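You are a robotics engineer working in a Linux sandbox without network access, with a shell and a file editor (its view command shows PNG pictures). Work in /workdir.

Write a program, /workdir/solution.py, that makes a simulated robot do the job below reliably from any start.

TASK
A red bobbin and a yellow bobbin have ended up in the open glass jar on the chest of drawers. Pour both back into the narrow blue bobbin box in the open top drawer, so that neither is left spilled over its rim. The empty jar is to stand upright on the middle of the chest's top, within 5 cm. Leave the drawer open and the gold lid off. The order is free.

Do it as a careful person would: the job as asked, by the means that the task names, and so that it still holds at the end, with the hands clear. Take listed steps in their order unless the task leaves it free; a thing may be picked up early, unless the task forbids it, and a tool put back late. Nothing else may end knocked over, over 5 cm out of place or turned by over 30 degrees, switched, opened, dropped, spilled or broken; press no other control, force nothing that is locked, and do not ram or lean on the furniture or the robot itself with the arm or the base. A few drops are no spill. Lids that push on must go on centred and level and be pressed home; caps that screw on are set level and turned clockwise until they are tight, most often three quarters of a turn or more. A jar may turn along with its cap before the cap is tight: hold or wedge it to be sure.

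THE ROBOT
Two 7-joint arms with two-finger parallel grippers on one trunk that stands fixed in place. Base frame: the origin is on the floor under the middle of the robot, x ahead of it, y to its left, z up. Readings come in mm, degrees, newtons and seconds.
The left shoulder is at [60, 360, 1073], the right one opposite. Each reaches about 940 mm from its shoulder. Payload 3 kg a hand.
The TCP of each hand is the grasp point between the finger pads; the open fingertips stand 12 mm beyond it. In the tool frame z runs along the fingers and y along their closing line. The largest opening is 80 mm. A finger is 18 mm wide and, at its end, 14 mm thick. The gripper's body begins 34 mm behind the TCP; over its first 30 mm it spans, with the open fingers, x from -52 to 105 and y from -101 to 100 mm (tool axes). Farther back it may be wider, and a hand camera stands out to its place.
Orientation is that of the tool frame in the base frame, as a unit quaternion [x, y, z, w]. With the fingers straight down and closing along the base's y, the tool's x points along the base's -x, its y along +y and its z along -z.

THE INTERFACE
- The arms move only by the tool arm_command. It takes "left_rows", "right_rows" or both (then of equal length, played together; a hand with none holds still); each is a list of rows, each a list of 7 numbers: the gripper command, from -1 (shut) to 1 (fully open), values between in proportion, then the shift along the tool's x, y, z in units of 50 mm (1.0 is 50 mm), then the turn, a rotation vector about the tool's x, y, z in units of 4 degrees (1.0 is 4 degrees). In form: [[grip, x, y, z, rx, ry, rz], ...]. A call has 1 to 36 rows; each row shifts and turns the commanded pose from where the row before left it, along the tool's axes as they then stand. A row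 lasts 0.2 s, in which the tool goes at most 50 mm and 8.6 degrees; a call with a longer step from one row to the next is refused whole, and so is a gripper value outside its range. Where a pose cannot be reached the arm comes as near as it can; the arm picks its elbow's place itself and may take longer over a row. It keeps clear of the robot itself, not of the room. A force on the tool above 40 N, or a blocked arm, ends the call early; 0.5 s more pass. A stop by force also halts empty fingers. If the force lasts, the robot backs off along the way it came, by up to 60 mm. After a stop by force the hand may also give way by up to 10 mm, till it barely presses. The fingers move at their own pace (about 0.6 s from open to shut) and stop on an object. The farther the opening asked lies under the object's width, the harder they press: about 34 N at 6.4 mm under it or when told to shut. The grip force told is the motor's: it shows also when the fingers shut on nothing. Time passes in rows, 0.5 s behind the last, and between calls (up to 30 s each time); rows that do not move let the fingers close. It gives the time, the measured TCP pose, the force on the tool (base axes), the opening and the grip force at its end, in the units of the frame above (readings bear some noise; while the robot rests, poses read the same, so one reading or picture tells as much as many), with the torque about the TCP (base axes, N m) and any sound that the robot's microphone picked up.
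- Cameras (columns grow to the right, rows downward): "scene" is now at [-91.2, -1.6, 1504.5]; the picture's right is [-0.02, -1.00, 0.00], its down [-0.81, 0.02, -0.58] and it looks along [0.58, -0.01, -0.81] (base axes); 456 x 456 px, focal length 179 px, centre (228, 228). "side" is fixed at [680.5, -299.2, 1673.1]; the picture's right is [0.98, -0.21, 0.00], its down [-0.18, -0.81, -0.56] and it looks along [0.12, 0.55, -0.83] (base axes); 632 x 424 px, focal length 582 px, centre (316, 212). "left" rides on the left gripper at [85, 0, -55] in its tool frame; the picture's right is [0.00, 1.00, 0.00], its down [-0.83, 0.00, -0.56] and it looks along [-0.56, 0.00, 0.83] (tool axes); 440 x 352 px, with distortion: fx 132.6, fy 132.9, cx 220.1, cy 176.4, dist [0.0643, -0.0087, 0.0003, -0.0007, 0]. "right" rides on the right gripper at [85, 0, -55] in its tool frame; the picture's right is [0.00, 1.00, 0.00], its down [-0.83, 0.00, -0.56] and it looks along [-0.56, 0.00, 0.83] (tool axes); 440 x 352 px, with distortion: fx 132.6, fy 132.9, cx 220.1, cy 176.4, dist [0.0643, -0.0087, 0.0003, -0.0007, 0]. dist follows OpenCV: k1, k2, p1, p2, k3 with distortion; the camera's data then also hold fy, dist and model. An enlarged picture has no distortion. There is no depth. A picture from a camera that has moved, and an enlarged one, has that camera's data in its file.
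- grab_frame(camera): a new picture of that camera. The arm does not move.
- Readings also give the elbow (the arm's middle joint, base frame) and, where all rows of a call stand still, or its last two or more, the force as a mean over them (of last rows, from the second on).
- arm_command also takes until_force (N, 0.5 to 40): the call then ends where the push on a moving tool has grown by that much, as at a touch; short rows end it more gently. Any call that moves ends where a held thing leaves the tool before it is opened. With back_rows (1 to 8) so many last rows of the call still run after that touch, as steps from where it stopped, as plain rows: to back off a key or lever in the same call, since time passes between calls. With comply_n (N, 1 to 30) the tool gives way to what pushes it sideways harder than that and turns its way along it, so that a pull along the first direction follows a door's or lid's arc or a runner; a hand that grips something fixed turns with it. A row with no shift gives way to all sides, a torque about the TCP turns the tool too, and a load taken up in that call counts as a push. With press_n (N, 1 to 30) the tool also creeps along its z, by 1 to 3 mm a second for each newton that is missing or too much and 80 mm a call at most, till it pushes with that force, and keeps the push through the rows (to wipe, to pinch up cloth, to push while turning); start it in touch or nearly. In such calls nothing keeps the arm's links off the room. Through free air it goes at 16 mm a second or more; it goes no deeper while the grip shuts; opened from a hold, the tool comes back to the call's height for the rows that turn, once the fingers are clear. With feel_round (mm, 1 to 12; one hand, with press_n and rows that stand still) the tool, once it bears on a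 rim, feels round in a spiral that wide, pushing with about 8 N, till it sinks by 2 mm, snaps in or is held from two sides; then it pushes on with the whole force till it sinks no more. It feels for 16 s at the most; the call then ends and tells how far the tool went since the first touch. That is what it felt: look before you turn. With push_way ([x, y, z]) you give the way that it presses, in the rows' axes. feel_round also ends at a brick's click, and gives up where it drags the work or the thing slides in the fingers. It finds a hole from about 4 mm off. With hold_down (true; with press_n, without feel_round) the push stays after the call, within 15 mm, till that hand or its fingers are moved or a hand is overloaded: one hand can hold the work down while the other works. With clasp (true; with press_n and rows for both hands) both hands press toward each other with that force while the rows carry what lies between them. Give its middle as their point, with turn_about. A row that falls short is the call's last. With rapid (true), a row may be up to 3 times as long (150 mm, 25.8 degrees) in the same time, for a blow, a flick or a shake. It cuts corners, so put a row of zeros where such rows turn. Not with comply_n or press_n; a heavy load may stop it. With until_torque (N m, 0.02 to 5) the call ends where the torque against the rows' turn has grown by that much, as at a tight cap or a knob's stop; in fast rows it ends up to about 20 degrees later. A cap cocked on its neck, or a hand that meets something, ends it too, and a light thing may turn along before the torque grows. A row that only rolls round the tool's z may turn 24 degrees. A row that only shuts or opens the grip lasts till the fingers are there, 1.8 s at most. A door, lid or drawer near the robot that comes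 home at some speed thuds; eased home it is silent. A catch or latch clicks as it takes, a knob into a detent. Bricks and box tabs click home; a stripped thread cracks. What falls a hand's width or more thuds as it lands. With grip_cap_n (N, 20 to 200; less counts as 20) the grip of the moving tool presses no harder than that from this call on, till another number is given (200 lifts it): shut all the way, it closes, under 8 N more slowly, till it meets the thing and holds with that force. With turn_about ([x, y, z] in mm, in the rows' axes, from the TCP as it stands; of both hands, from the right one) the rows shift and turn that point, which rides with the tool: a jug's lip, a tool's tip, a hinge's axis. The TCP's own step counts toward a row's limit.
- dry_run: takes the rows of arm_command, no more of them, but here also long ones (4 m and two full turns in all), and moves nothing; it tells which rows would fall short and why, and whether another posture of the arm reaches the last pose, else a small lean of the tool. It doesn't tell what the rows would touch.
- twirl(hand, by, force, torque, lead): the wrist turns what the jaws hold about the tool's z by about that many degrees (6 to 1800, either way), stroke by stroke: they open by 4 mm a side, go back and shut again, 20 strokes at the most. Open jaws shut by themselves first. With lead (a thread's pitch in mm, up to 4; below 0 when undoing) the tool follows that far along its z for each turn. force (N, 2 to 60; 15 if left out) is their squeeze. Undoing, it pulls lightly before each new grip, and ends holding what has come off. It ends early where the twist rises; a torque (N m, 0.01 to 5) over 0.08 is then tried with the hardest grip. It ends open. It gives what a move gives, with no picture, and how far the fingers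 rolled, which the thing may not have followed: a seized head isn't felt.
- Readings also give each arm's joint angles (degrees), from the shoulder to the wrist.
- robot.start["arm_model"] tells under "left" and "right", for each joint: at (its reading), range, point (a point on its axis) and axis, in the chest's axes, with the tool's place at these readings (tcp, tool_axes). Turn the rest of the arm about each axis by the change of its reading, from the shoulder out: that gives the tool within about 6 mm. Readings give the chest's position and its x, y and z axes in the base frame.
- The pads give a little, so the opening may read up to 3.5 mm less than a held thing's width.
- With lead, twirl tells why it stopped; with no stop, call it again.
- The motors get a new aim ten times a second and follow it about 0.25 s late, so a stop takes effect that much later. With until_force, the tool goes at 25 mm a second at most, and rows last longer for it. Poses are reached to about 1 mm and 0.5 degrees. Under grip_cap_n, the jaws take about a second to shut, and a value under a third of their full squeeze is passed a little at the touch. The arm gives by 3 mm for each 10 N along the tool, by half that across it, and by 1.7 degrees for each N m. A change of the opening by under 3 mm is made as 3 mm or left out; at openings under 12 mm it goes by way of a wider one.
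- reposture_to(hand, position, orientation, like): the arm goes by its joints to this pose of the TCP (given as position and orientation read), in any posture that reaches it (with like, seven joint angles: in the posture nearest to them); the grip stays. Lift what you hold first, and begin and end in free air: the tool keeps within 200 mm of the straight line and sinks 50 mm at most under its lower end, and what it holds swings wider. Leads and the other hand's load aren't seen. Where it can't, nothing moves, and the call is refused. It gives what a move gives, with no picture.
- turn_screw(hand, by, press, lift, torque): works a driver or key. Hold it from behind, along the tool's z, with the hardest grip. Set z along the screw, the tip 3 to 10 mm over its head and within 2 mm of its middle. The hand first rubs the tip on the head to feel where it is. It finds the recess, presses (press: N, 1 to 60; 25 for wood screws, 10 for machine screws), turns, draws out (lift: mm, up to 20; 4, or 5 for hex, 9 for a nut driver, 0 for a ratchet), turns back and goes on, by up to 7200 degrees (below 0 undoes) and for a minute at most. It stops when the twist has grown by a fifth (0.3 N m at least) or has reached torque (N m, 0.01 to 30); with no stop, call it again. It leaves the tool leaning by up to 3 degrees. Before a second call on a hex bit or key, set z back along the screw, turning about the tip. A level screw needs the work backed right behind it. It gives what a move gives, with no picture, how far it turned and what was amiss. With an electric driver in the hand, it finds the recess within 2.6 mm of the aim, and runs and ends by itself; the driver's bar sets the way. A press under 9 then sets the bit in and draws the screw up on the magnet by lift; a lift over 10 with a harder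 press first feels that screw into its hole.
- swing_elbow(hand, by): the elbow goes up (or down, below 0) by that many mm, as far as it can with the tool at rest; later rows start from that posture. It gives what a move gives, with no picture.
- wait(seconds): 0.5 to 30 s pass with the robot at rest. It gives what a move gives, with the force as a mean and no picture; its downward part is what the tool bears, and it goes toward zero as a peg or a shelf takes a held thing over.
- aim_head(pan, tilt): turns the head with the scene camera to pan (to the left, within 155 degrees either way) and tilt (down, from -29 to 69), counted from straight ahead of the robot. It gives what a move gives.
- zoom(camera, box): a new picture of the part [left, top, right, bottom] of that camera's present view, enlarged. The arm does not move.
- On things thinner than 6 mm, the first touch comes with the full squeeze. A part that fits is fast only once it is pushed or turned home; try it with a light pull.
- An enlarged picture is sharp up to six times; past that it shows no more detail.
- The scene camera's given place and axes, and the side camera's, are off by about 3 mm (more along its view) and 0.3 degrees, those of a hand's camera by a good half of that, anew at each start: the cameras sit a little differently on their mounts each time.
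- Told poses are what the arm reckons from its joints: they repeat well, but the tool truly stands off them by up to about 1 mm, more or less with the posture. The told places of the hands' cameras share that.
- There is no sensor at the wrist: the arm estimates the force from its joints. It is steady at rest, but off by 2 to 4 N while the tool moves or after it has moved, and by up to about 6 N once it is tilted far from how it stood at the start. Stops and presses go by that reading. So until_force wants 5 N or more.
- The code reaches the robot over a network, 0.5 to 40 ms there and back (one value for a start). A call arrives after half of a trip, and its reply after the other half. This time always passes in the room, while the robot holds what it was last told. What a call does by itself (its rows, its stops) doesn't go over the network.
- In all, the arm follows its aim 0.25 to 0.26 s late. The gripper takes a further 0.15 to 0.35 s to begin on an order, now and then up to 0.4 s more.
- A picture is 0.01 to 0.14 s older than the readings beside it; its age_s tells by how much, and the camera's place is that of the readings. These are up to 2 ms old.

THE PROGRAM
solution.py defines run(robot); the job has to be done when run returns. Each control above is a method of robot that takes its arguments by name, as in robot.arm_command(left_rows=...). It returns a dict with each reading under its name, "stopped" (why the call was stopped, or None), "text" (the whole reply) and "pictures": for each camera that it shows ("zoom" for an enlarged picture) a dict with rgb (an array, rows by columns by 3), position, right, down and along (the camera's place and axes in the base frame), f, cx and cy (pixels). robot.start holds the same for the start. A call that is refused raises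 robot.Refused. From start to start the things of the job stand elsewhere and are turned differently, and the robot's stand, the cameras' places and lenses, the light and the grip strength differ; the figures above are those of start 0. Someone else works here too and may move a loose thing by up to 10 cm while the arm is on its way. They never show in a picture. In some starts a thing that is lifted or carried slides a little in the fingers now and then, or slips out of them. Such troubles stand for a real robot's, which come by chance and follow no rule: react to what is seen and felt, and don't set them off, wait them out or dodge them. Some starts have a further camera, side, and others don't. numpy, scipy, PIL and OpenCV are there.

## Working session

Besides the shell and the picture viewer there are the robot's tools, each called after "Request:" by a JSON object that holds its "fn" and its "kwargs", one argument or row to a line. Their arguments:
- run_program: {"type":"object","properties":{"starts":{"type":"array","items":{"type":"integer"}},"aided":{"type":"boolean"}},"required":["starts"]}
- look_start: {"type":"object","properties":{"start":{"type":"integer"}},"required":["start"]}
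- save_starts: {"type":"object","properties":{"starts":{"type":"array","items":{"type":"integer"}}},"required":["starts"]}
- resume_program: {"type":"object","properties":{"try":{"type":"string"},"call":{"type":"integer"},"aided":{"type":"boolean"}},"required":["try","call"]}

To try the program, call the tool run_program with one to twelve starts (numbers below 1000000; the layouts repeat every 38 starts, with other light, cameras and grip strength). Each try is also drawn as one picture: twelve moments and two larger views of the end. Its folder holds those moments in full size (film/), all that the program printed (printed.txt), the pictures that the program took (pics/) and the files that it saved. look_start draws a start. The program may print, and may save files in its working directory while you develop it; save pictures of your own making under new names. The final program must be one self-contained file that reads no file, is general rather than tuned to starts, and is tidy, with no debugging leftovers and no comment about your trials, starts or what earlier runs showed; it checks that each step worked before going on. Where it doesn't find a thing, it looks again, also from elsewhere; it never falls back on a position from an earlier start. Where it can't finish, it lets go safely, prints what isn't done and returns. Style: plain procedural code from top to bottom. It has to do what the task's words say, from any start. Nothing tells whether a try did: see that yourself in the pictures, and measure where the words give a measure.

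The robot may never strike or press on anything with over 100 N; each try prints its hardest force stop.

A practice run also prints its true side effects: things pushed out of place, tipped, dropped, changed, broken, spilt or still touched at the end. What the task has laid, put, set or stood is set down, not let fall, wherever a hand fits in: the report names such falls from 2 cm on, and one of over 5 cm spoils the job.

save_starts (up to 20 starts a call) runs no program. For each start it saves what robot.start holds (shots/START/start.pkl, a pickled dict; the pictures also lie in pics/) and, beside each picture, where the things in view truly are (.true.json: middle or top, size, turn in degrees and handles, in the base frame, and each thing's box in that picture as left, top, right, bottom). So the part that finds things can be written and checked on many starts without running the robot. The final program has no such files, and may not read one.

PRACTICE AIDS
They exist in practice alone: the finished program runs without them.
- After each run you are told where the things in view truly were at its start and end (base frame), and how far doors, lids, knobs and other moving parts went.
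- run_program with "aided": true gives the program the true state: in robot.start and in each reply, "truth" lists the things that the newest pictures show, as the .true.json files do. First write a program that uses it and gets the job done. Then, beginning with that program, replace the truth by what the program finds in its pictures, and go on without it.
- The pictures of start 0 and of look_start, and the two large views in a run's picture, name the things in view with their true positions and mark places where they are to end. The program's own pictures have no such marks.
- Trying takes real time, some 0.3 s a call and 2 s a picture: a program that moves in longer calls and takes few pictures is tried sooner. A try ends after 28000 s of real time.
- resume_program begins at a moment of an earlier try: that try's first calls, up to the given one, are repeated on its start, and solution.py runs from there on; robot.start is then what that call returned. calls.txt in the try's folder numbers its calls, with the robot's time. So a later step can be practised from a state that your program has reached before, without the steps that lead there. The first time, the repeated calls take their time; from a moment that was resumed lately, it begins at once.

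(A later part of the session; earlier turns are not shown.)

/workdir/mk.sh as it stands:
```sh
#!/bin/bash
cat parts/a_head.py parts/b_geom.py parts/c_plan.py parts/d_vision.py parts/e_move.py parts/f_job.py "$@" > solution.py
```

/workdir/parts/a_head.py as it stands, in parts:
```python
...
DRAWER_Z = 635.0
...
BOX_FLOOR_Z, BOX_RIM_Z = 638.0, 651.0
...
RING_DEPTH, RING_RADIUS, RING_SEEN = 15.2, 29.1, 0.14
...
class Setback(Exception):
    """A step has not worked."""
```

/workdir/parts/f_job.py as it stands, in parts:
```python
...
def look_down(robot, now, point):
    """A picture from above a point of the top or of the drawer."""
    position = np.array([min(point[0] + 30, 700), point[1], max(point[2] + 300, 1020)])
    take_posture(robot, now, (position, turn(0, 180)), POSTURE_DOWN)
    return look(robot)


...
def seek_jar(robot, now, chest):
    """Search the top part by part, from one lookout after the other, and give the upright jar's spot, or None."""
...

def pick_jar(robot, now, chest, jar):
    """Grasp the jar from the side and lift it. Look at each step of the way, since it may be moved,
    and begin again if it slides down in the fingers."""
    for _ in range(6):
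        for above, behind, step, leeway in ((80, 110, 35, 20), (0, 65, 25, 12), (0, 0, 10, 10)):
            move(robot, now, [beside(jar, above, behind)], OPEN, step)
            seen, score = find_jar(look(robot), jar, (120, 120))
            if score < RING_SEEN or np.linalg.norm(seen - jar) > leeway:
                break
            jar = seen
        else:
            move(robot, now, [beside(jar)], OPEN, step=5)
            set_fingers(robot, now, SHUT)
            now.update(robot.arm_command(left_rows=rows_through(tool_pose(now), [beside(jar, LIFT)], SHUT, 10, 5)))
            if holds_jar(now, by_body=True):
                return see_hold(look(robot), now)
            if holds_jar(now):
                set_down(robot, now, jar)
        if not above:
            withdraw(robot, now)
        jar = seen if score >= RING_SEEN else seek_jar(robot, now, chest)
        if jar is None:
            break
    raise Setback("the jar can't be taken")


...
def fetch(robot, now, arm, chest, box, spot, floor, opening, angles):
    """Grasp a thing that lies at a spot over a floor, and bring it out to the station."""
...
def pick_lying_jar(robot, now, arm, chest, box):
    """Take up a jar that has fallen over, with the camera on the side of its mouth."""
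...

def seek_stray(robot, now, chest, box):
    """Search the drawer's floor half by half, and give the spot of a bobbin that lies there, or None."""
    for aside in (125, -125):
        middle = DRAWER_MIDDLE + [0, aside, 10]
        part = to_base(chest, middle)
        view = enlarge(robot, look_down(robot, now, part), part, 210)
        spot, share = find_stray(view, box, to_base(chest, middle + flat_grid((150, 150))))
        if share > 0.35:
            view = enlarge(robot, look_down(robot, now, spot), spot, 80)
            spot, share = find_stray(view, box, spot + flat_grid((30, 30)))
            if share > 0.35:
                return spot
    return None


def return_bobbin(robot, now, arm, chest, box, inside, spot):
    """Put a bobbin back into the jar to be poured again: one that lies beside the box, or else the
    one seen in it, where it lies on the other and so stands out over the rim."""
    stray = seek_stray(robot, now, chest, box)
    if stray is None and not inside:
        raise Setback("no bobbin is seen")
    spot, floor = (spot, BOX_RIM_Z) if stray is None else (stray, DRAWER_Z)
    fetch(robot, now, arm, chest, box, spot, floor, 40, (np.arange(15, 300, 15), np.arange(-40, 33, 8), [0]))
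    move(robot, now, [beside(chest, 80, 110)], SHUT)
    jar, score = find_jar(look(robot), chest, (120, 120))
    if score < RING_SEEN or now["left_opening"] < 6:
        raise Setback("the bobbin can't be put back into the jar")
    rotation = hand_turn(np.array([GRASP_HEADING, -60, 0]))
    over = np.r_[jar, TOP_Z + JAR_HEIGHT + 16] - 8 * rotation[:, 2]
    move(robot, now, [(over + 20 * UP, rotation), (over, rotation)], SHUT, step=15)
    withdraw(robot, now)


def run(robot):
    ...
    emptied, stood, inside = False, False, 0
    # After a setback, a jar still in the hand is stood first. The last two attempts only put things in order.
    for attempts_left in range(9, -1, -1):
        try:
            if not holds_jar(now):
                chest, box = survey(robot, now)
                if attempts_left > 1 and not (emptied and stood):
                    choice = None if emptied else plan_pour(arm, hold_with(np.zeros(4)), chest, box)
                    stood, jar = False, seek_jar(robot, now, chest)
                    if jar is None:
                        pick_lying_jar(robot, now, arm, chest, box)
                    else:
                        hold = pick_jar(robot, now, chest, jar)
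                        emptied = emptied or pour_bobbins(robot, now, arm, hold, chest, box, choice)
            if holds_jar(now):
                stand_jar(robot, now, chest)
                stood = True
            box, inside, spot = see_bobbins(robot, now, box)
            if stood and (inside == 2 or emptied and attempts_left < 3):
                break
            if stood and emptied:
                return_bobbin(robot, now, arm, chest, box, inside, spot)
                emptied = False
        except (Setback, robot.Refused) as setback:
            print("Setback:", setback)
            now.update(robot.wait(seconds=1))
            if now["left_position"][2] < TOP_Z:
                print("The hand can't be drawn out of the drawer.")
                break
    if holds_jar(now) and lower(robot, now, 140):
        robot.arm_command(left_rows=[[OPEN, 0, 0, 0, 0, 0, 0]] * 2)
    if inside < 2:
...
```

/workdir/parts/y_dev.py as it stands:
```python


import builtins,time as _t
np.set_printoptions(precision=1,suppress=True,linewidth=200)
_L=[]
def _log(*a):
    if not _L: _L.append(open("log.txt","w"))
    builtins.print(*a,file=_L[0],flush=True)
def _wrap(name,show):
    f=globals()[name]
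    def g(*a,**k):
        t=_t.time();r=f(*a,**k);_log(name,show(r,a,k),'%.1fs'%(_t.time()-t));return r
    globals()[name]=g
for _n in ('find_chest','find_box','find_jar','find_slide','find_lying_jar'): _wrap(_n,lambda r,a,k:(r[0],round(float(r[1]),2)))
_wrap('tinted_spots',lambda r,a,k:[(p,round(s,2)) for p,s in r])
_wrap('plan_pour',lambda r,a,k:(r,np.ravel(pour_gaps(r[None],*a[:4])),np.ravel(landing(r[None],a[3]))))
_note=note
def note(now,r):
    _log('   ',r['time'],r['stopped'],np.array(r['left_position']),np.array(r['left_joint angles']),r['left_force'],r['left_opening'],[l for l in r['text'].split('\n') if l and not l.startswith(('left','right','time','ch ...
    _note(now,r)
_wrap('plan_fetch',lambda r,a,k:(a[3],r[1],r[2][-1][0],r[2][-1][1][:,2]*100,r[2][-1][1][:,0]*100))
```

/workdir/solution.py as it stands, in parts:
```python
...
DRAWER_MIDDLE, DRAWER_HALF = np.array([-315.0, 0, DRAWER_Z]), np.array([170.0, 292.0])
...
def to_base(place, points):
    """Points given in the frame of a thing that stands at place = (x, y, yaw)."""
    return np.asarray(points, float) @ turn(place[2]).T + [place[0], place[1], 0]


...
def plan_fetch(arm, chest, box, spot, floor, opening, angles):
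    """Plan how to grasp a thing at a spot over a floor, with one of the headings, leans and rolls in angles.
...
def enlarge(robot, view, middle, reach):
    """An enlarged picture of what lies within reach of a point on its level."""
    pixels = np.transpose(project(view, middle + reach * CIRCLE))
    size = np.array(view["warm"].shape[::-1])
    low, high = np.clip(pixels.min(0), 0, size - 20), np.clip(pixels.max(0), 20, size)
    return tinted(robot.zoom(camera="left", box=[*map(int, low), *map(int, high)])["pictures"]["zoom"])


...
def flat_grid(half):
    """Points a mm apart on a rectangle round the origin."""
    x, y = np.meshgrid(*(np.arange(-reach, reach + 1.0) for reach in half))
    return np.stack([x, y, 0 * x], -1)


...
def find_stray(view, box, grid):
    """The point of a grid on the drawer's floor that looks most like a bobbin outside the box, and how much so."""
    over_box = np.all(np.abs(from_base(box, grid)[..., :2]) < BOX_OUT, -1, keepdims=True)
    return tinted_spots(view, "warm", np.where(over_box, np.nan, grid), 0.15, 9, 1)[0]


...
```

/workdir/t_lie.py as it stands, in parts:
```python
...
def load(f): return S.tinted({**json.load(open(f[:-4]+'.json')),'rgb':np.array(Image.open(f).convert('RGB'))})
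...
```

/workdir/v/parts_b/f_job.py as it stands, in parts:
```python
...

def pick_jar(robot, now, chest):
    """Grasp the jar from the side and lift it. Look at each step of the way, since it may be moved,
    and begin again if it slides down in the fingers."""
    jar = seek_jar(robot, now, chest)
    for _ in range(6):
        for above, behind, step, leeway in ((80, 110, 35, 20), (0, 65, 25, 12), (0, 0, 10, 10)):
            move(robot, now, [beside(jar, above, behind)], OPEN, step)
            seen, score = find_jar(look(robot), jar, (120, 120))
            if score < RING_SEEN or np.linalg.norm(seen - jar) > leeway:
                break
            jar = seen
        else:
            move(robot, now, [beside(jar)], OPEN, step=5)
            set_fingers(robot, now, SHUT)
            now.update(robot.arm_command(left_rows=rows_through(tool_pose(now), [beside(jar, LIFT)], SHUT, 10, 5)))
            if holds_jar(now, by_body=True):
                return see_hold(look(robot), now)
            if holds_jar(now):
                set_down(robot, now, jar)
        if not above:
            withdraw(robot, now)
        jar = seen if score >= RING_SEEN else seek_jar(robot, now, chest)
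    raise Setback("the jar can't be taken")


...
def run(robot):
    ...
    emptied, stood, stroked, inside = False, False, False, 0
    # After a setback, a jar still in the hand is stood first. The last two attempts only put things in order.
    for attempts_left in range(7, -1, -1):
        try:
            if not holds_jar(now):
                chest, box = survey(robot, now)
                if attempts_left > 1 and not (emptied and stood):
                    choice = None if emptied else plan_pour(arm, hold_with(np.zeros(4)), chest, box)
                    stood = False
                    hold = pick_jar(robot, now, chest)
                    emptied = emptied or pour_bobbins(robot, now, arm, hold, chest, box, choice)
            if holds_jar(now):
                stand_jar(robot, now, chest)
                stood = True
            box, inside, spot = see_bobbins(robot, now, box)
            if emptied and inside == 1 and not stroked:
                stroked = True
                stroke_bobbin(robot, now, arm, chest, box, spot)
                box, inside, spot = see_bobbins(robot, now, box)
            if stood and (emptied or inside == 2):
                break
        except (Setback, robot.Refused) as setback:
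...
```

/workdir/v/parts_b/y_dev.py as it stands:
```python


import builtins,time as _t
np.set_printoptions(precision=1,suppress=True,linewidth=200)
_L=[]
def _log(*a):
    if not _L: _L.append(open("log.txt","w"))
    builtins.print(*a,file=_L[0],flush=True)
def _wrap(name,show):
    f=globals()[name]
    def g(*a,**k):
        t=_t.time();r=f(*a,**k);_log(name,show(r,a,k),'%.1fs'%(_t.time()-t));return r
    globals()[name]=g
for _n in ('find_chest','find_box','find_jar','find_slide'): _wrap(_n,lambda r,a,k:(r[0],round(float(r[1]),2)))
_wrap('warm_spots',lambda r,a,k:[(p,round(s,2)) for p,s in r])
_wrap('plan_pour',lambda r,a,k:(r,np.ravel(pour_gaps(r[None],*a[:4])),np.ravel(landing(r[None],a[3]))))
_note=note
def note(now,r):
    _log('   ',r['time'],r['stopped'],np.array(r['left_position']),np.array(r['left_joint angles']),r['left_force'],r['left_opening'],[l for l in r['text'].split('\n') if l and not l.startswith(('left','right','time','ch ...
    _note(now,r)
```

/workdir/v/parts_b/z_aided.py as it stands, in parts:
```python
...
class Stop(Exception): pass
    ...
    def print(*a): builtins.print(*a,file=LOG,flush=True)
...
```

```bash
cd /workdir && python3 - <<'EOF'
def sub(f,a,b):
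    s=open(f).read(); assert s.count(a)==1,(f,a,s.count(a)); open(f,'w').write(s.replace(a,b))
def cut(f,start,end,new):
    s=open(f).read(); i=s.index(start); j=s.index(end,i) if end else len(s); open(f,'w').write(s[:i]+new+s[j:])
f='parts/f_job.py'
sub(f,'''def pick_jar(robot, now, chest, jar):
    """Grasp the jar from the side and lift it. Look at each step of the way, since it may be moved,
    and begin again if it slides down in the fingers."""
    for _ in range(6):
''','''def pick_jar(robot, now, chest):
    """Grasp the upright jar from the side, lift it and give its hold, or None if there is none to take.
    Look at each step of the way, since it may be moved, and begin again if it slides down in the fingers."""
    jar = None
    for _ in range(6):
        jar = seek_jar(robot, now, chest) if jar is None else jar
        if jar is None:
            break
''')
sub(f,'''        jar = seen if score >= RING_SEEN else seek_jar(robot, now, chest)
        if jar is None:
            break
    raise Setback("the jar can't be taken")
''','''        jar = seen if score >= RING_SEEN else None
    return None
''')
sub(f,'''                    stood, jar = False, seek_jar(robot, now, chest)
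                    if jar is None:
                        pick_lying_jar(robot, now, arm, chest, box)
                    else:
                        hold = pick_jar(robot, now, chest, jar)
''','''                    stood = False
                    hold = pick_jar(robot, now, chest)
                    if hold is None:
                        pick_lying_jar(robot, now, arm, chest, box)
                    else:
''')
sub(f,'''            if stood and (inside == 2 or emptied and attempts_left < 3):
                break
            if stood and emptied:
                return_bobbin(robot, now, arm, chest, box, inside, spot)
                emptied = False
''','''            if stood and (inside == 2 or attempts_left < 3):
                break
            if stood:
                # With the jar empty and none beside the box, a lone bobbin in it may hide the other.
                stray = seek_stray(robot, now, chest, box)
                if stray is not None or emptied and inside:
                    spot, floor = (spot, BOX_RIM_Z) if stray is None else (stray, DRAWER_Z)
                    return_bobbin(robot, now, arm, chest, box, spot, floor)
                    emptied = False
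''')
cut(f,'def return_bobbin(','    fetch(robot, now, arm, chest, box, spot, floor, 40','''def return_bobbin(robot, now, arm, chest, box, spot, floor):
    """Pick up a bobbin that lies beside the box or over its rim, and put it into the jar to be poured again."""
''')
EOF
./mk.sh parts/y_dev.py; grep -n "" runs/025_start0/calls.txt | tail -12; for s in 1 5 7 10 24 26; do tail -8 runs/025_start$s/calls.txt | head -3 | tr '\n' ';'; echo; done; tail -12 runs/011_start26/calls.txt; tail -8 runs/018_start86/calls.txt; grep -h "at the end (base" -r runs/018_start86 2>/dev/null | head -2; ls runs/018_start86
```

```text
48:48 106.2 s reposture_to
49:49 106.3 s grab_frame
50:50 106.3 s zoom
51:51 108.1 s reposture_to
52:52 108.2 s grab_frame
53:53 108.2 s zoom
54:54 110.3 s reposture_to
55:55 110.4 s grab_frame
56:56 110.4 s zoom
57:57 112.7 s reposture_to
58:58 112.7 s grab_frame
59:59 112.8 s zoom
50 111.5 s grab_frame;51 111.5 s zoom;52 112.8 s reposture_to;
48 116.2 s grab_frame;49 116.2 s zoom;50 117.8 s reposture_to;
50 108.7 s grab_frame;51 108.7 s zoom;52 109.6 s reposture_to;
52 106.6 s grab_frame;53 106.6 s zoom;54 107.8 s reposture_to;
51 107.5 s grab_frame;52 107.5 s zoom;53 109.6 s reposture_to;
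52 109.4 s grab_frame;53 109.5 s zoom;54 110.8 s reposture_to;
37 88.6 s arm_command
38 88.7 s grab_frame
39 91.3 s arm_command
40 91.3 s grab_frame
41 92.6 s arm_command
42 95.3 s arm_command
43 96.7 s arm_command
44 99.4 s arm_command
45 99.5 s grab_frame
46 103.1 s reposture_to
47 103.2 s grab_frame
48 103.2 s zoom
93 152.9 s wait
94 153.6 s arm_command
95 155.3 s reposture_to
96 155.3 s grab_frame
97 157.5 s reposture_to
98 157.5 s grab_frame
99 157.5 s zoom
100 160.1 s wait
calls.txt
film
film.png
log.txt
pics
printed.txt
solution.py
```

Request:
{"fn": "resume_program", "kwargs": {
  "try": "030_start13",
  "call": 18
}}

```text
start 13: the program ran to its end; ended at 1005 s after 543 calls; force stops 0; side effects: none; picture: runs/037_start13/film.png
truly, at the start (base frame, mm): button jar middle [750.0, 69.0, 896.0], turned -90.0 degrees; bobbin box top [500.0, 309.0, 638.0], turned -120.0 degrees; cloth chest top top [848.0, 270.0, 850.0], turned -90.0 degrees; thread bobbin middle [750.0, 82.0, 860.0], turned -90.0 degrees; bobbin box middle [500.0, 309.0, 643.0], turned -120.0 degrees; thread bobbin middle [750.0, 56.0, 860.0], turned -90.0 degrees; jar lid middle [850.0, -51.0, 857.0], turned -90.0 degrees
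truly, at the end (base frame, mm): button jar middle [850.0, 255.0, 896.0], turned 27.0 degrees; bobbin box top [476.0, 322.0, 638.0], turned -106.0 degrees; cloth chest top top [848.0, 270.0, 850.0], turned -90.0 degrees; thread bobbin middle [667.0, 285.0, 646.0], turned 47.0 degrees; bobbin box middle [476.0, 322.0, 643.0], turned -106.0 degrees; thread bobbin middle [473.0, 356.0, 645.0], turned 88.0 degrees; top cloth chest drawer middle [472.0, 270.0, 684.0], slid to 310.0 (shut 0.0, open 313.0)
truly, parts that move: top cloth chest drawer slides from 0 (shut) to 313 (open) mm: 310 at the start, 310 to 310 on the way, 310 at the end; middle cloth chest drawer slides from 0 (shut) to 313 (open) mm: 0 at the start, 0 to 0 on the way, 0 at the end
Setback: stopped in row 9 (left hand): the held thing left the tool; the commanded pose is now the measured one
Setback: stopped in row 1 (left hand): the held thing left the tool; the commanded pose is now the measured one
Not done: 1 of the two bobbins seen lying in the box.
```

```bash
cd /workdir && grep -v "^ .*None" runs/037_start13/log.txt | grep -v find_slide | grep -v find_chest| grep -v find_box | grep -v plan_pour | cut -c1-200 | sed -n 20,110p; ls runs/037_start13/pics | wc -l; ls runs/037_start13/pics/*zoom*png | sed -n 20,36p
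```

```text
find_lying_jar (array([613.6, 394.9, 248.7]), 0.61) 0.4s
find_lying_jar (array([465.6, 317.6,  73.1]), 0.15) 0.4s
plan_fetch (array([611.1, 388.4, 671. ]), array([ 84.2,  52.4, -85. , 123.6,  95.2,  41.4,  11.6]), array([604.3, 389.4, 679.8]), array([ 61. ,  -8.4, -78.8]), array([-36.2, -91.4, -18.2])) 0.8s
find_jar (array([854.9, 266.4]), 0.32) 0.1s
tinted_spots [(array([479.5, 314.3, 651. ]), 0.06), (array([485.4, 334.5, 651. ]), 0.06)] 0.0s
tinted_spots [(array([489.3, 324.1, 651. ]), 0.07), (array([476.7, 305.9, 651. ]), 0.06)] 0.0s
tinted_spots [(array([669.6, 280.6, 645. ]), 0.85)] 0.0s
tinted_spots [(array([666.6, 293.6, 645. ]), 0.15)] 0.0s
tinted_spots [(array([668.6, 284.6, 645. ]), 0.85)] 0.0s
tinted_spots [(array([668.6, 293.6, 645. ]), 0.14)] 0.0s
find_jar (array([869.5, 217.9]), 0.02) 0.1s
find_jar (array([854.2, 266.4]), 0.16) 0.2s
find_jar (array([855. , 266.4]), 0.29) 0.1s
find_jar (array([853.8, 266.8]), 0.46) 0.1s
find_jar (array([854.6, 267.2]), 0.67) 0.1s
    205.6 stopped in row 9 (left hand): the held thing left the tool; the commanded pose is now the measured one [716.3 255.5 973.7] [ 25.7  22.8  -8.5 110.5 -69.9  49.9 -60.6] [-2.4, 0.9, 0.1] 18.5 [
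find_jar (array([756.4, 247.1]), 0.24) 0.1s
find_jar (array([755.7, 247.1]), 0.37) 0.1s
find_jar (array([756.4, 247.1]), 0.45) 0.1s
find_jar (array([756.4, 247.5]), 0.68) 0.1s
tinted_spots [(array([487. , 301.2, 695. ]), 0.45)] 0.0s
tinted_spots [(array([490.3, 301.5, 696. ]), 0.45)] 0.0s
tinted_spots [(array([491.3, 301.3, 696.5]), 0.45)] 0.0s
find_jar (array([851.9, 267.5]), 0.3) 0.1s
tinted_spots [(array([471.7, 355.3, 651. ]), 0.84), (array([483.8, 321.6, 651. ]), 0.05)] 0.0s
tinted_spots [(array([471.5, 354.6, 651. ]), 0.8), (array([489.7, 327.5, 651. ]), 0.06)] 0.0s
tinted_spots [(array([668.9, 281.1, 645. ]), 0.87)] 0.0s
tinted_spots [(array([667.9, 294.1, 645. ]), 0.16)] 0.0s
tinted_spots [(array([667.9, 284.1, 645. ]), 0.85)] 0.0s
tinted_spots [(array([667.9, 293.1, 645. ]), 0.16)] 0.0s
find_jar (array([725.2,  -7.1]), 0.02) 0.1s
find_jar (array([850.7, 266.5]), 0.2) 0.1s
find_jar (array([852.2, 266.9]), 0.29) 0.1s
find_jar (array([936.9, 293.5]), 0.16) 0.1s
find_jar (array([937.7, 293.5]), 0.18) 0.1s
find_jar (array([938.4, 294.2]), 0.36) 0.1s
find_jar (array([936.9, 294.2]), 0.67) 0.1s
tinted_spots [(array([493.4, 299. , 702.9]), 0.42)] 0.0s
tinted_spots [(array([494.6, 301.6, 701.1]), 0.44)] 0.0s
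tinted_spots [(array([496. , 301.6, 702.5]), 0.42)] 0.0s
find_jar (array([847.1, 272.6]), 0.35) 0.1s
tinted_spots [(array([471.5, 355.3, 651. ]), 0.85), (array([490.1, 365.5, 651. ]), 0.06)] 0.0s
tinted_spots [(array([471.5, 354.2, 651. ]), 0.8), (array([490.3, 325.8, 651. ]), 0.06)] 0.0s
tinted_spots [(array([669.4, 281.1, 645. ]), 0.85)] 0.0s
tinted_spots [(array([666.4, 294.1, 645. ]), 0.13)] 0.0s
tinted_spots [(array([668.4, 284.1, 645. ]), 0.87)] 0.0s
tinted_spots [(array([667.4, 291.1, 645. ]), 0.14)] 0.0s
find_jar (array([847.2, 278. ]), 0.03) 0.1s
find_jar (array([845.4, 271. ]), 0.18) 0.1s
find_jar (array([846.9, 272.1]), 0.29) 0.1s
find_jar (array([845.4, 271.7]), 0.44) 0.1s
find_jar (array([846.1, 272.5]), 0.67) 0.1s
tinted_spots [(array([493. , 302.4, 702.8]), 0.45)] 0.0s
tinted_spots [(array([495. , 301.4, 702.7]), 0.43)] 0.0s
tinted_spots [(array([492.4, 300.4, 701.8]), 0.43)] 0.0s
find_jar (array([849., 265.]), 0.34) 0.1s
tinted_spots [(array([471.5, 355.3, 651. ]), 0.84), (array([483.5, 324.8, 651. ]), 0.06)] 0.0s
tinted_spots [(array([471.4, 354.6, 651. ]), 0.8), (array([489.5, 324.3, 651. ]), 0.05)] 0.0s
tinted_spots [(array([668.3, 281.7, 645. ]), 0.83)] 0.0s
tinted_spots [(array([667.3, 293.7, 645. ]), 0.15)] 0.0s
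tinted_spots [(array([668.3, 282.7, 645. ]), 0.83)] 0.0s
tinted_spots [(array([667.3, 292.7, 645. ]), 0.16)] 0.0s
find_jar (array([833.8, 221.9]), 0.02) 0.1s
find_jar (array([848. , 264.2]), 0.2) 0.1s
find_jar (array([849.9, 264.5]), 0.3) 0.1s
find_jar (array([848.7, 264.9]), 0.45) 0.1s
find_jar (array([848.7, 265.3]), 0.67) 0.1s
tinted_spots [(array([489.9, 296.5, 696. ]), 0.51)] 0.0s
tinted_spots [(array([488. , 292.2, 694.9]), 0.62)] 0.0s
tinted_spots [(array([483.7, 292. , 695.7]), 0.6)] 0.0s
find_jar (array([847.8, 274. ]), 0.4) 0.1s
tinted_spots [(array([471.7, 355.7, 651. ]), 0.85), (array([491.3, 365.6, 651. ]), 0.06)] 0.0s
tinted_spots [(array([471.3, 354.3, 651. ]), 0.81), (array([506.5, 360.6, 651. ]), 0.06)] 0.0s
tinted_spots [(array([669.3, 281.2, 645. ]), 0.84)] 0.0s
tinted_spots [(array([666.3, 293.2, 645. ]), 0.15)] 0.0s
tinted_spots [(array([668.3, 284.2, 645. ]), 0.85)] 0.0s
tinted_spots [(array([668.3, 291.2, 645. ]), 0.15)] 0.0s
find_jar (array([846.8, 278.8]), 0.02) 0.1s
find_jar (array([845.5, 272.1]), 0.19) 0.1s
find_jar (array([847.4, 273.6]), 0.3) 0.1s
find_jar (array([846.3, 273.6]), 0.44) 0.1s
find_jar (array([846.3, 274.7]), 0.67) 0.1s
find_jar (array([845.9, 275.1]), 0.31) 0.1s
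find_jar (array([845.1, 275.9]), 0.45) 0.1s
find_jar (array([845.9, 276.2]), 0.68) 0.1s
tinted_spots [(array([494.1, 293.5, 699.9]), 0.46)] 0.0s
tinted_spots [(array([495. , 294. , 700.5]), 0.47)] 0.0s
tinted_spots [(array([494.8, 292.8, 699.3]), 0.46)] 0.0s
find_jar (array([850.8, 269.9]), 0.35) 0.1s
tinted_spots [(array([471.4, 355.4, 651. ]), 0.85), (array([481.4, 325.4, 651. ]), 0.05)] 0.0s
tinted_spots [(array([471.8, 354.5, 651. ]), 0.8), (array([488.1, 324.7, 651. ]), 0.05)] 0.0s
446
runs/037_start13/pics/098_zoom.png
runs/037_start13/pics/102_zoom.png
runs/037_start13/pics/105_zoom.png
runs/037_start13/pics/108_zoom.png
runs/037_start13/pics/111_zoom.png
runs/037_start13/pics/119_zoom.png
runs/037_start13/pics/120_zoom.png
runs/037_start13/pics/142_zoom.png
runs/037_start13/pics/206_zoom.png
runs/037_start13/pics/209_zoom.png
runs/037_start13/pics/212_zoom.png
runs/037_start13/pics/215_zoom.png
runs/037_start13/pics/219_zoom.png
runs/037_start13/pics/222_zoom.png
runs/037_start13/pics/229_zoom.png
runs/037_start13/pics/230_zoom.png
runs/037_start13/pics/299_zoom.png
```

```bash
cd /workdir && python3 - <<'EOF'
def cut(f,start,end,new):
    s=open(f).read(); i=s.index(start); j=s.index(end,i) if end else len(s); open(f,'w').write(s[:i]+new+s[j:])
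cut('parts/f_job.py','def seek_stray(','def return_bobbin(','''def seek_stray(robot, now, chest, box):
    """Search the drawer's floor half by half, and give the spot of a bobbin that lies there, or None."""
    for aside in (125, -125):
        middle = DRAWER_MIDDLE + [0, aside, 10]
        part = to_base(chest, middle)
        view = look_down(robot, now, part)
        spot, _ = find_stray(enlarge(robot, view, part, 210), box, to_base(chest, middle + flat_grid((150, 150))))
        spot, share = find_stray(enlarge(robot, view, spot, 80), box, spot + flat_grid((30, 30)))
        if share > 0.35:
            return spot
    return None


''')
EOF
./mk.sh parts/y_dev.py; cat > t_cov.py <<'EOF'
import pickle,numpy as np
from multiprocessing import Pool
import importlib.util,os
src=open('solution.py').read().split('import builtins')[0]
S=type(os)('S');exec(src,S.__dict__)
chest,box,_,_,out,arm=pickle.load(open('runs/030_start13/spill.pkl','rb'))
box=np.array([0,-2000,0.])
def one(p):
    try:
        sw,po,path=S.plan_fetch(arm,chest,box,S.to_base(chest,(*p,645)),635,40,(np.arange(15,300,15),np.arange(-40,33,8),[0]))
        return '%3.0f'%np.degrees(np.arccos(-path[-1][1][2,2]))
    except S.Setback: return '  .'
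xs=(-475,-465,-455,-445,-430,-400,-350,-300,-260,-230,-210,-195,-180,-168,-156)
ys=(282,272,260,240,200,100,15,-100,-200,-260,-280)
with Pool(4) as p: r=p.map(one,[(x,y) for y in ys for x in xs])
print('    ',*['%4d'%x for x in xs])
for i,y in enumerate(ys): print('%4d'%y,*['%4s'%v for v in r[i*len(xs):(i+1)*len(xs)]])
EOF
python3 t_cov.py
```

```text
     -475 -465 -455 -445 -430 -400 -350 -300 -260 -230 -210 -195 -180 -168 -156
 282    .    .    .    .    .    .    .    .    .    .    .    .    .    .    .
 272    .    .    .    .    .    .   32   32   32    .    .    .    .    .    .
 260    .    .    .    .    .    .   32   32   32    .    .    .    .    .    .
 240    .    .    .    .    .   40   16   16   32   32    .    .    .    .    .
 200    .    .    .    .   40   24    0    8   24   32    .    .    .    .    .
 100    .   32   32   32   32   24    0    0   16   24   32   32    .    .    .
  15    .   32   32   24   24   24    0    0    8   16   24   32   32   32    .
-100    .   32   32   24   24   16    8    0    8   16   24   32   32   32    .
-200    .    .    .   32   32   24    8    8   24   32   32   32    .    .    .
-260    .    .    .    .    .    .   32   32    .    .    .    .    .    .    .
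-280    .    .    .    .    .    .    .    .    .    .    .    .    .    .    .
```

Request:
{"fn": "resume_program", "kwargs": {
  "try": "030_start13",
  "call": 18
}}

```text
start 13: the program ran to its end; ended at 1102 s after 571 calls; force stops 0; side effects: none; picture: runs/038_start13/film.png
truly, at the start (base frame, mm): button jar middle [750.0, 69.0, 896.0], turned -90.0 degrees; bobbin box top [500.0, 309.0, 638.0], turned -120.0 degrees; cloth chest top top [848.0, 270.0, 850.0], turned -90.0 degrees; thread bobbin middle [750.0, 82.0, 860.0], turned -90.0 degrees; bobbin box middle [500.0, 309.0, 643.0], turned -120.0 degrees; thread bobbin middle [750.0, 56.0, 860.0], turned -90.0 degrees; jar lid middle [850.0, -51.0, 857.0], turned -90.0 degrees
truly, at the end (base frame, mm): button jar middle [856.0, 269.0, 896.0], turned 15.0 degrees; bobbin box top [476.0, 322.0, 638.0], turned -106.0 degrees; cloth chest top top [848.0, 270.0, 850.0], turned -90.0 degrees; thread bobbin middle [692.0, 303.0, 860.0], turned -78.0 degrees; bobbin box middle [476.0, 322.0, 643.0], turned -106.0 degrees; thread bobbin middle [469.0, 341.0, 645.0], turned 82.0 degrees; top cloth chest drawer middle [472.0, 270.0, 684.0], slid to 310.0 (shut 0.0, open 313.0)
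truly, parts that move: top cloth chest drawer slides from 0 (shut) to 313 (open) mm: 310 at the start, 310 to 310 on the way, 310 at the end; middle cloth chest drawer slides from 0 (shut) to 313 (open) mm: 0 at the start, 0 to 0 on the way, 0 at the end
Setback: stopped in row 25 (left hand): the held thing left the tool; the commanded pose is now the measured one
Setback: stopped in row 8 (left hand): the held thing left the tool; the commanded pose is now the measured one
Not done: 1 of the two bobbins seen lying in the box.
```

Request:
{"fn": "resume_program", "kwargs": {
  "try": "011_start26",
  "call": 45
}}

```text
start 26: the program ran to its end; ended at 622 s after 299 calls; force stops 0; side effects: bobbin was dropped, not set down; picture: runs/039_start26/film.png
truly, at the start (base frame, mm): button jar middle [700.0, 134.0, 896.0], turned -90.0 degrees; bobbin box top [576.0, 344.0, 638.0], turned -104.0 degrees; cloth chest top top [798.0, 320.0, 850.0], turned -90.0 degrees; thread bobbin middle [700.0, 147.0, 860.0], turned -90.0 degrees; bobbin box middle [576.0, 344.0, 643.0], turned -104.0 degrees; thread bobbin middle [700.0, 121.0, 860.0], turned -90.0 degrees
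truly, at the end (base frame, mm): button jar middle [798.0, 324.0, 896.0], turned -90.0 degrees; bobbin box top [576.0, 344.0, 638.0], turned -104.0 degrees; cloth chest top top [798.0, 320.0, 850.0], turned -90.0 degrees; thread bobbin middle [722.0, 398.0, 856.0], turned 40.0 degrees; bobbin box middle [576.0, 344.0, 643.0], turned -104.0 degrees; thread bobbin middle [575.0, 360.0, 645.0], turned -120.0 degrees; jar lid middle [800.0, 14.0, 857.0], turned -90.0 degrees; top cloth chest drawer middle [423.0, 320.0, 684.0], slid to 310.0 (shut 0.0, open 313.0)
truly, parts that move: top cloth chest drawer slides from 0 (shut) to 313 (open) mm: 310 at the start, 310 to 310 on the way, 310 at the end; middle cloth chest drawer slides from 0 (shut) to 313 (open) mm: 0 at the start, 0 to 0 on the way, 0 at the end
Setback: stopped in row 1 (left hand): the held thing left the tool; the commanded pose is now the measured one
Setback: the bobbin can't be put back into the jar
Setback: the bobbin can't be put back into the jar
Setback: the bobbin can't be put back into the jar
Setback: the bobbin can't be put back into the jar
Setback: the bobbin can't be put back into the jar
Setback: the bobbin can't be put back into the jar
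Not done: 1 of the two bobbins seen lying in the box.
```

Request:
{"fn": "resume_program", "kwargs": {
  "try": "025_start5",
  "call": 49
}}

```text
start 5: the program ran to its end; ended at 669 s after 286 calls; force stops 0; side effects: none; picture: runs/040_start5/film.png
truly, at the start (base frame, mm): button jar middle [767.0, 150.0, 896.0], turned -90.0 degrees; bobbin box top [545.0, 418.0, 638.0], turned -52.0 degrees; cloth chest top top [898.0, 270.0, 850.0], turned -90.0 degrees; thread bobbin middle [767.0, 163.0, 860.0], turned -90.0 degrees; bobbin box middle [545.0, 418.0, 643.0], turned -52.0 degrees; thread bobbin middle [767.0, 137.0, 860.0], turned -90.0 degrees
truly, at the end (base frame, mm): button jar middle [900.0, 267.0, 896.0], turned -90.0 degrees; bobbin box top [543.0, 416.0, 638.0], turned -51.0 degrees; cloth chest top top [898.0, 270.0, 850.0], turned -90.0 degrees; thread bobbin middle [543.0, 388.0, 645.0], turned 137.0 degrees; bobbin box middle [543.0, 416.0, 643.0], turned -51.0 degrees; thread bobbin middle [495.0, 406.0, 641.0], turned 38.0 degrees; top cloth chest drawer middle [522.0, 270.0, 684.0], slid to 310.0 (shut 0.0, open 313.0); jar lid middle [867.0, 30.0, 857.0], turned -90.0 degrees
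truly, parts that move: top cloth chest drawer slides from 0 (shut) to 313 (open) mm: 310 at the start, 310 to 310 on the way, 310 at the end; middle cloth chest drawer slides from 0 (shut) to 313 (open) mm: 0 at the start, 0 to 0 on the way, 0 at the end
Setback: stopped in row 10 (left hand): the force on the tool changed by as much as was asked; the commanded pose now lies on the row's line, as far along as the tool got
Setback: stopped in row 9 (left hand): the force on the tool changed by as much as was asked; the commanded pose now lies on the row's line, as far along as the tool got
Setback: stopped in row 9 (left hand): the force on the tool changed by as much as was asked; the commanded pose now lies on the row's line, as far along as the tool got
Setback: stopped in row 9 (left hand): the force on the tool changed by as much as was asked; the commanded pose now lies on the row's line, as far along as the tool got
Setback: stopped in row 9 (left hand): the force on the tool changed by as much as was asked; the commanded pose now lies on the row's line, as far along as the tool got
Setback: stopped in row 10 (left hand): the force on the tool changed by as much as was asked; the commanded pose now lies on the row's line, as far along as the tool got
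Not done: 1 of the two bobbins seen lying in the box.
```

Request:
{"fn": "resume_program", "kwargs": {
  "try": "025_start1",
  "call": 51
}}

```text
start 1: the program ran to its end; ended at 533 s after 203 calls; force stops 0; side effects: none; picture: runs/041_start1/film.png
truly, at the start (base frame, mm): button jar middle [750.0, 77.0, 896.0], turned -90.0 degrees; bobbin box top [552.0, 359.0, 638.0], turned -158.0 degrees; cloth chest top top [848.0, 270.0, 850.0], turned -90.0 degrees; thread bobbin middle [750.0, 90.0, 860.0], turned -90.0 degrees; bobbin box middle [552.0, 359.0, 643.0], turned -158.0 degrees; thread bobbin middle [750.0, 64.0, 860.0], turned -90.0 degrees; jar lid middle [850.0, -43.0, 857.0], turned -90.0 degrees
truly, at the end (base frame, mm): button jar middle [850.0, 263.0, 896.0], turned -91.0 degrees; bobbin box top [552.0, 359.0, 638.0], turned -158.0 degrees; cloth chest top top [848.0, 270.0, 850.0], turned -90.0 degrees; thread bobbin middle [556.0, 367.0, 645.0], turned -161.0 degrees; bobbin box middle [552.0, 359.0, 643.0], turned -158.0 degrees; thread bobbin middle [531.0, 340.0, 645.0], turned -106.0 degrees; top cloth chest drawer middle [472.0, 270.0, 684.0], slid to 310.0 (shut 0.0, open 313.0)
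truly, parts that move: top cloth chest drawer slides from 0 (shut) to 313 (open) mm: 310 at the start, 310 to 310 on the way, 310 at the end; middle cloth chest drawer slides from 0 (shut) to 313 (open) mm: 0 at the start, 0 to 0 on the way, 0 at the end
```

Request:
{"fn": "resume_program", "kwargs": {
  "try": "025_start7",
  "call": 51
}}

```text
start 7: the program ran to its end; ended at 369 s after 126 calls; force stops 0; side effects: none; picture: runs/042_start7/film.png
truly, at the start (base frame, mm): button jar middle [743.0, 150.0, 896.0], turned -90.0 degrees; bobbin box top [609.0, 290.0, 638.0], turned 161.0 degrees; cloth chest top top [898.0, 270.0, 850.0], turned -90.0 degrees; thread bobbin middle [743.0, 163.0, 860.0], turned -90.0 degrees; bobbin box middle [609.0, 290.0, 643.0], turned 161.0 degrees; thread bobbin middle [743.0, 137.0, 860.0], turned -90.0 degrees; jar lid middle [843.0, 30.0, 857.0], turned -90.0 degrees
truly, at the end (base frame, mm): button jar middle [902.0, 265.0, 896.0], turned -90.0 degrees; bobbin box top [609.0, 290.0, 638.0], turned 161.0 degrees; cloth chest top top [898.0, 270.0, 850.0], turned -90.0 degrees; thread bobbin middle [574.0, 292.0, 645.0], turned 9.0 degrees; bobbin box middle [609.0, 290.0, 643.0], turned 161.0 degrees; thread bobbin middle [573.0, 312.0, 645.0], turned 5.0 degrees; top cloth chest drawer middle [523.0, 270.0, 684.0], slid to 310.0 (shut 0.0, open 313.0); jar lid middle [843.0, 30.0, 857.0], turned -90.0 degrees
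truly, parts that move: top cloth chest drawer slides from 0 (shut) to 313 (open) mm: 310 at the start, 310 to 310 on the way, 310 at the end; middle cloth chest drawer slides from 0 (shut) to 313 (open) mm: 0 at the start, 0 to 0 on the way, 0 at the end
```

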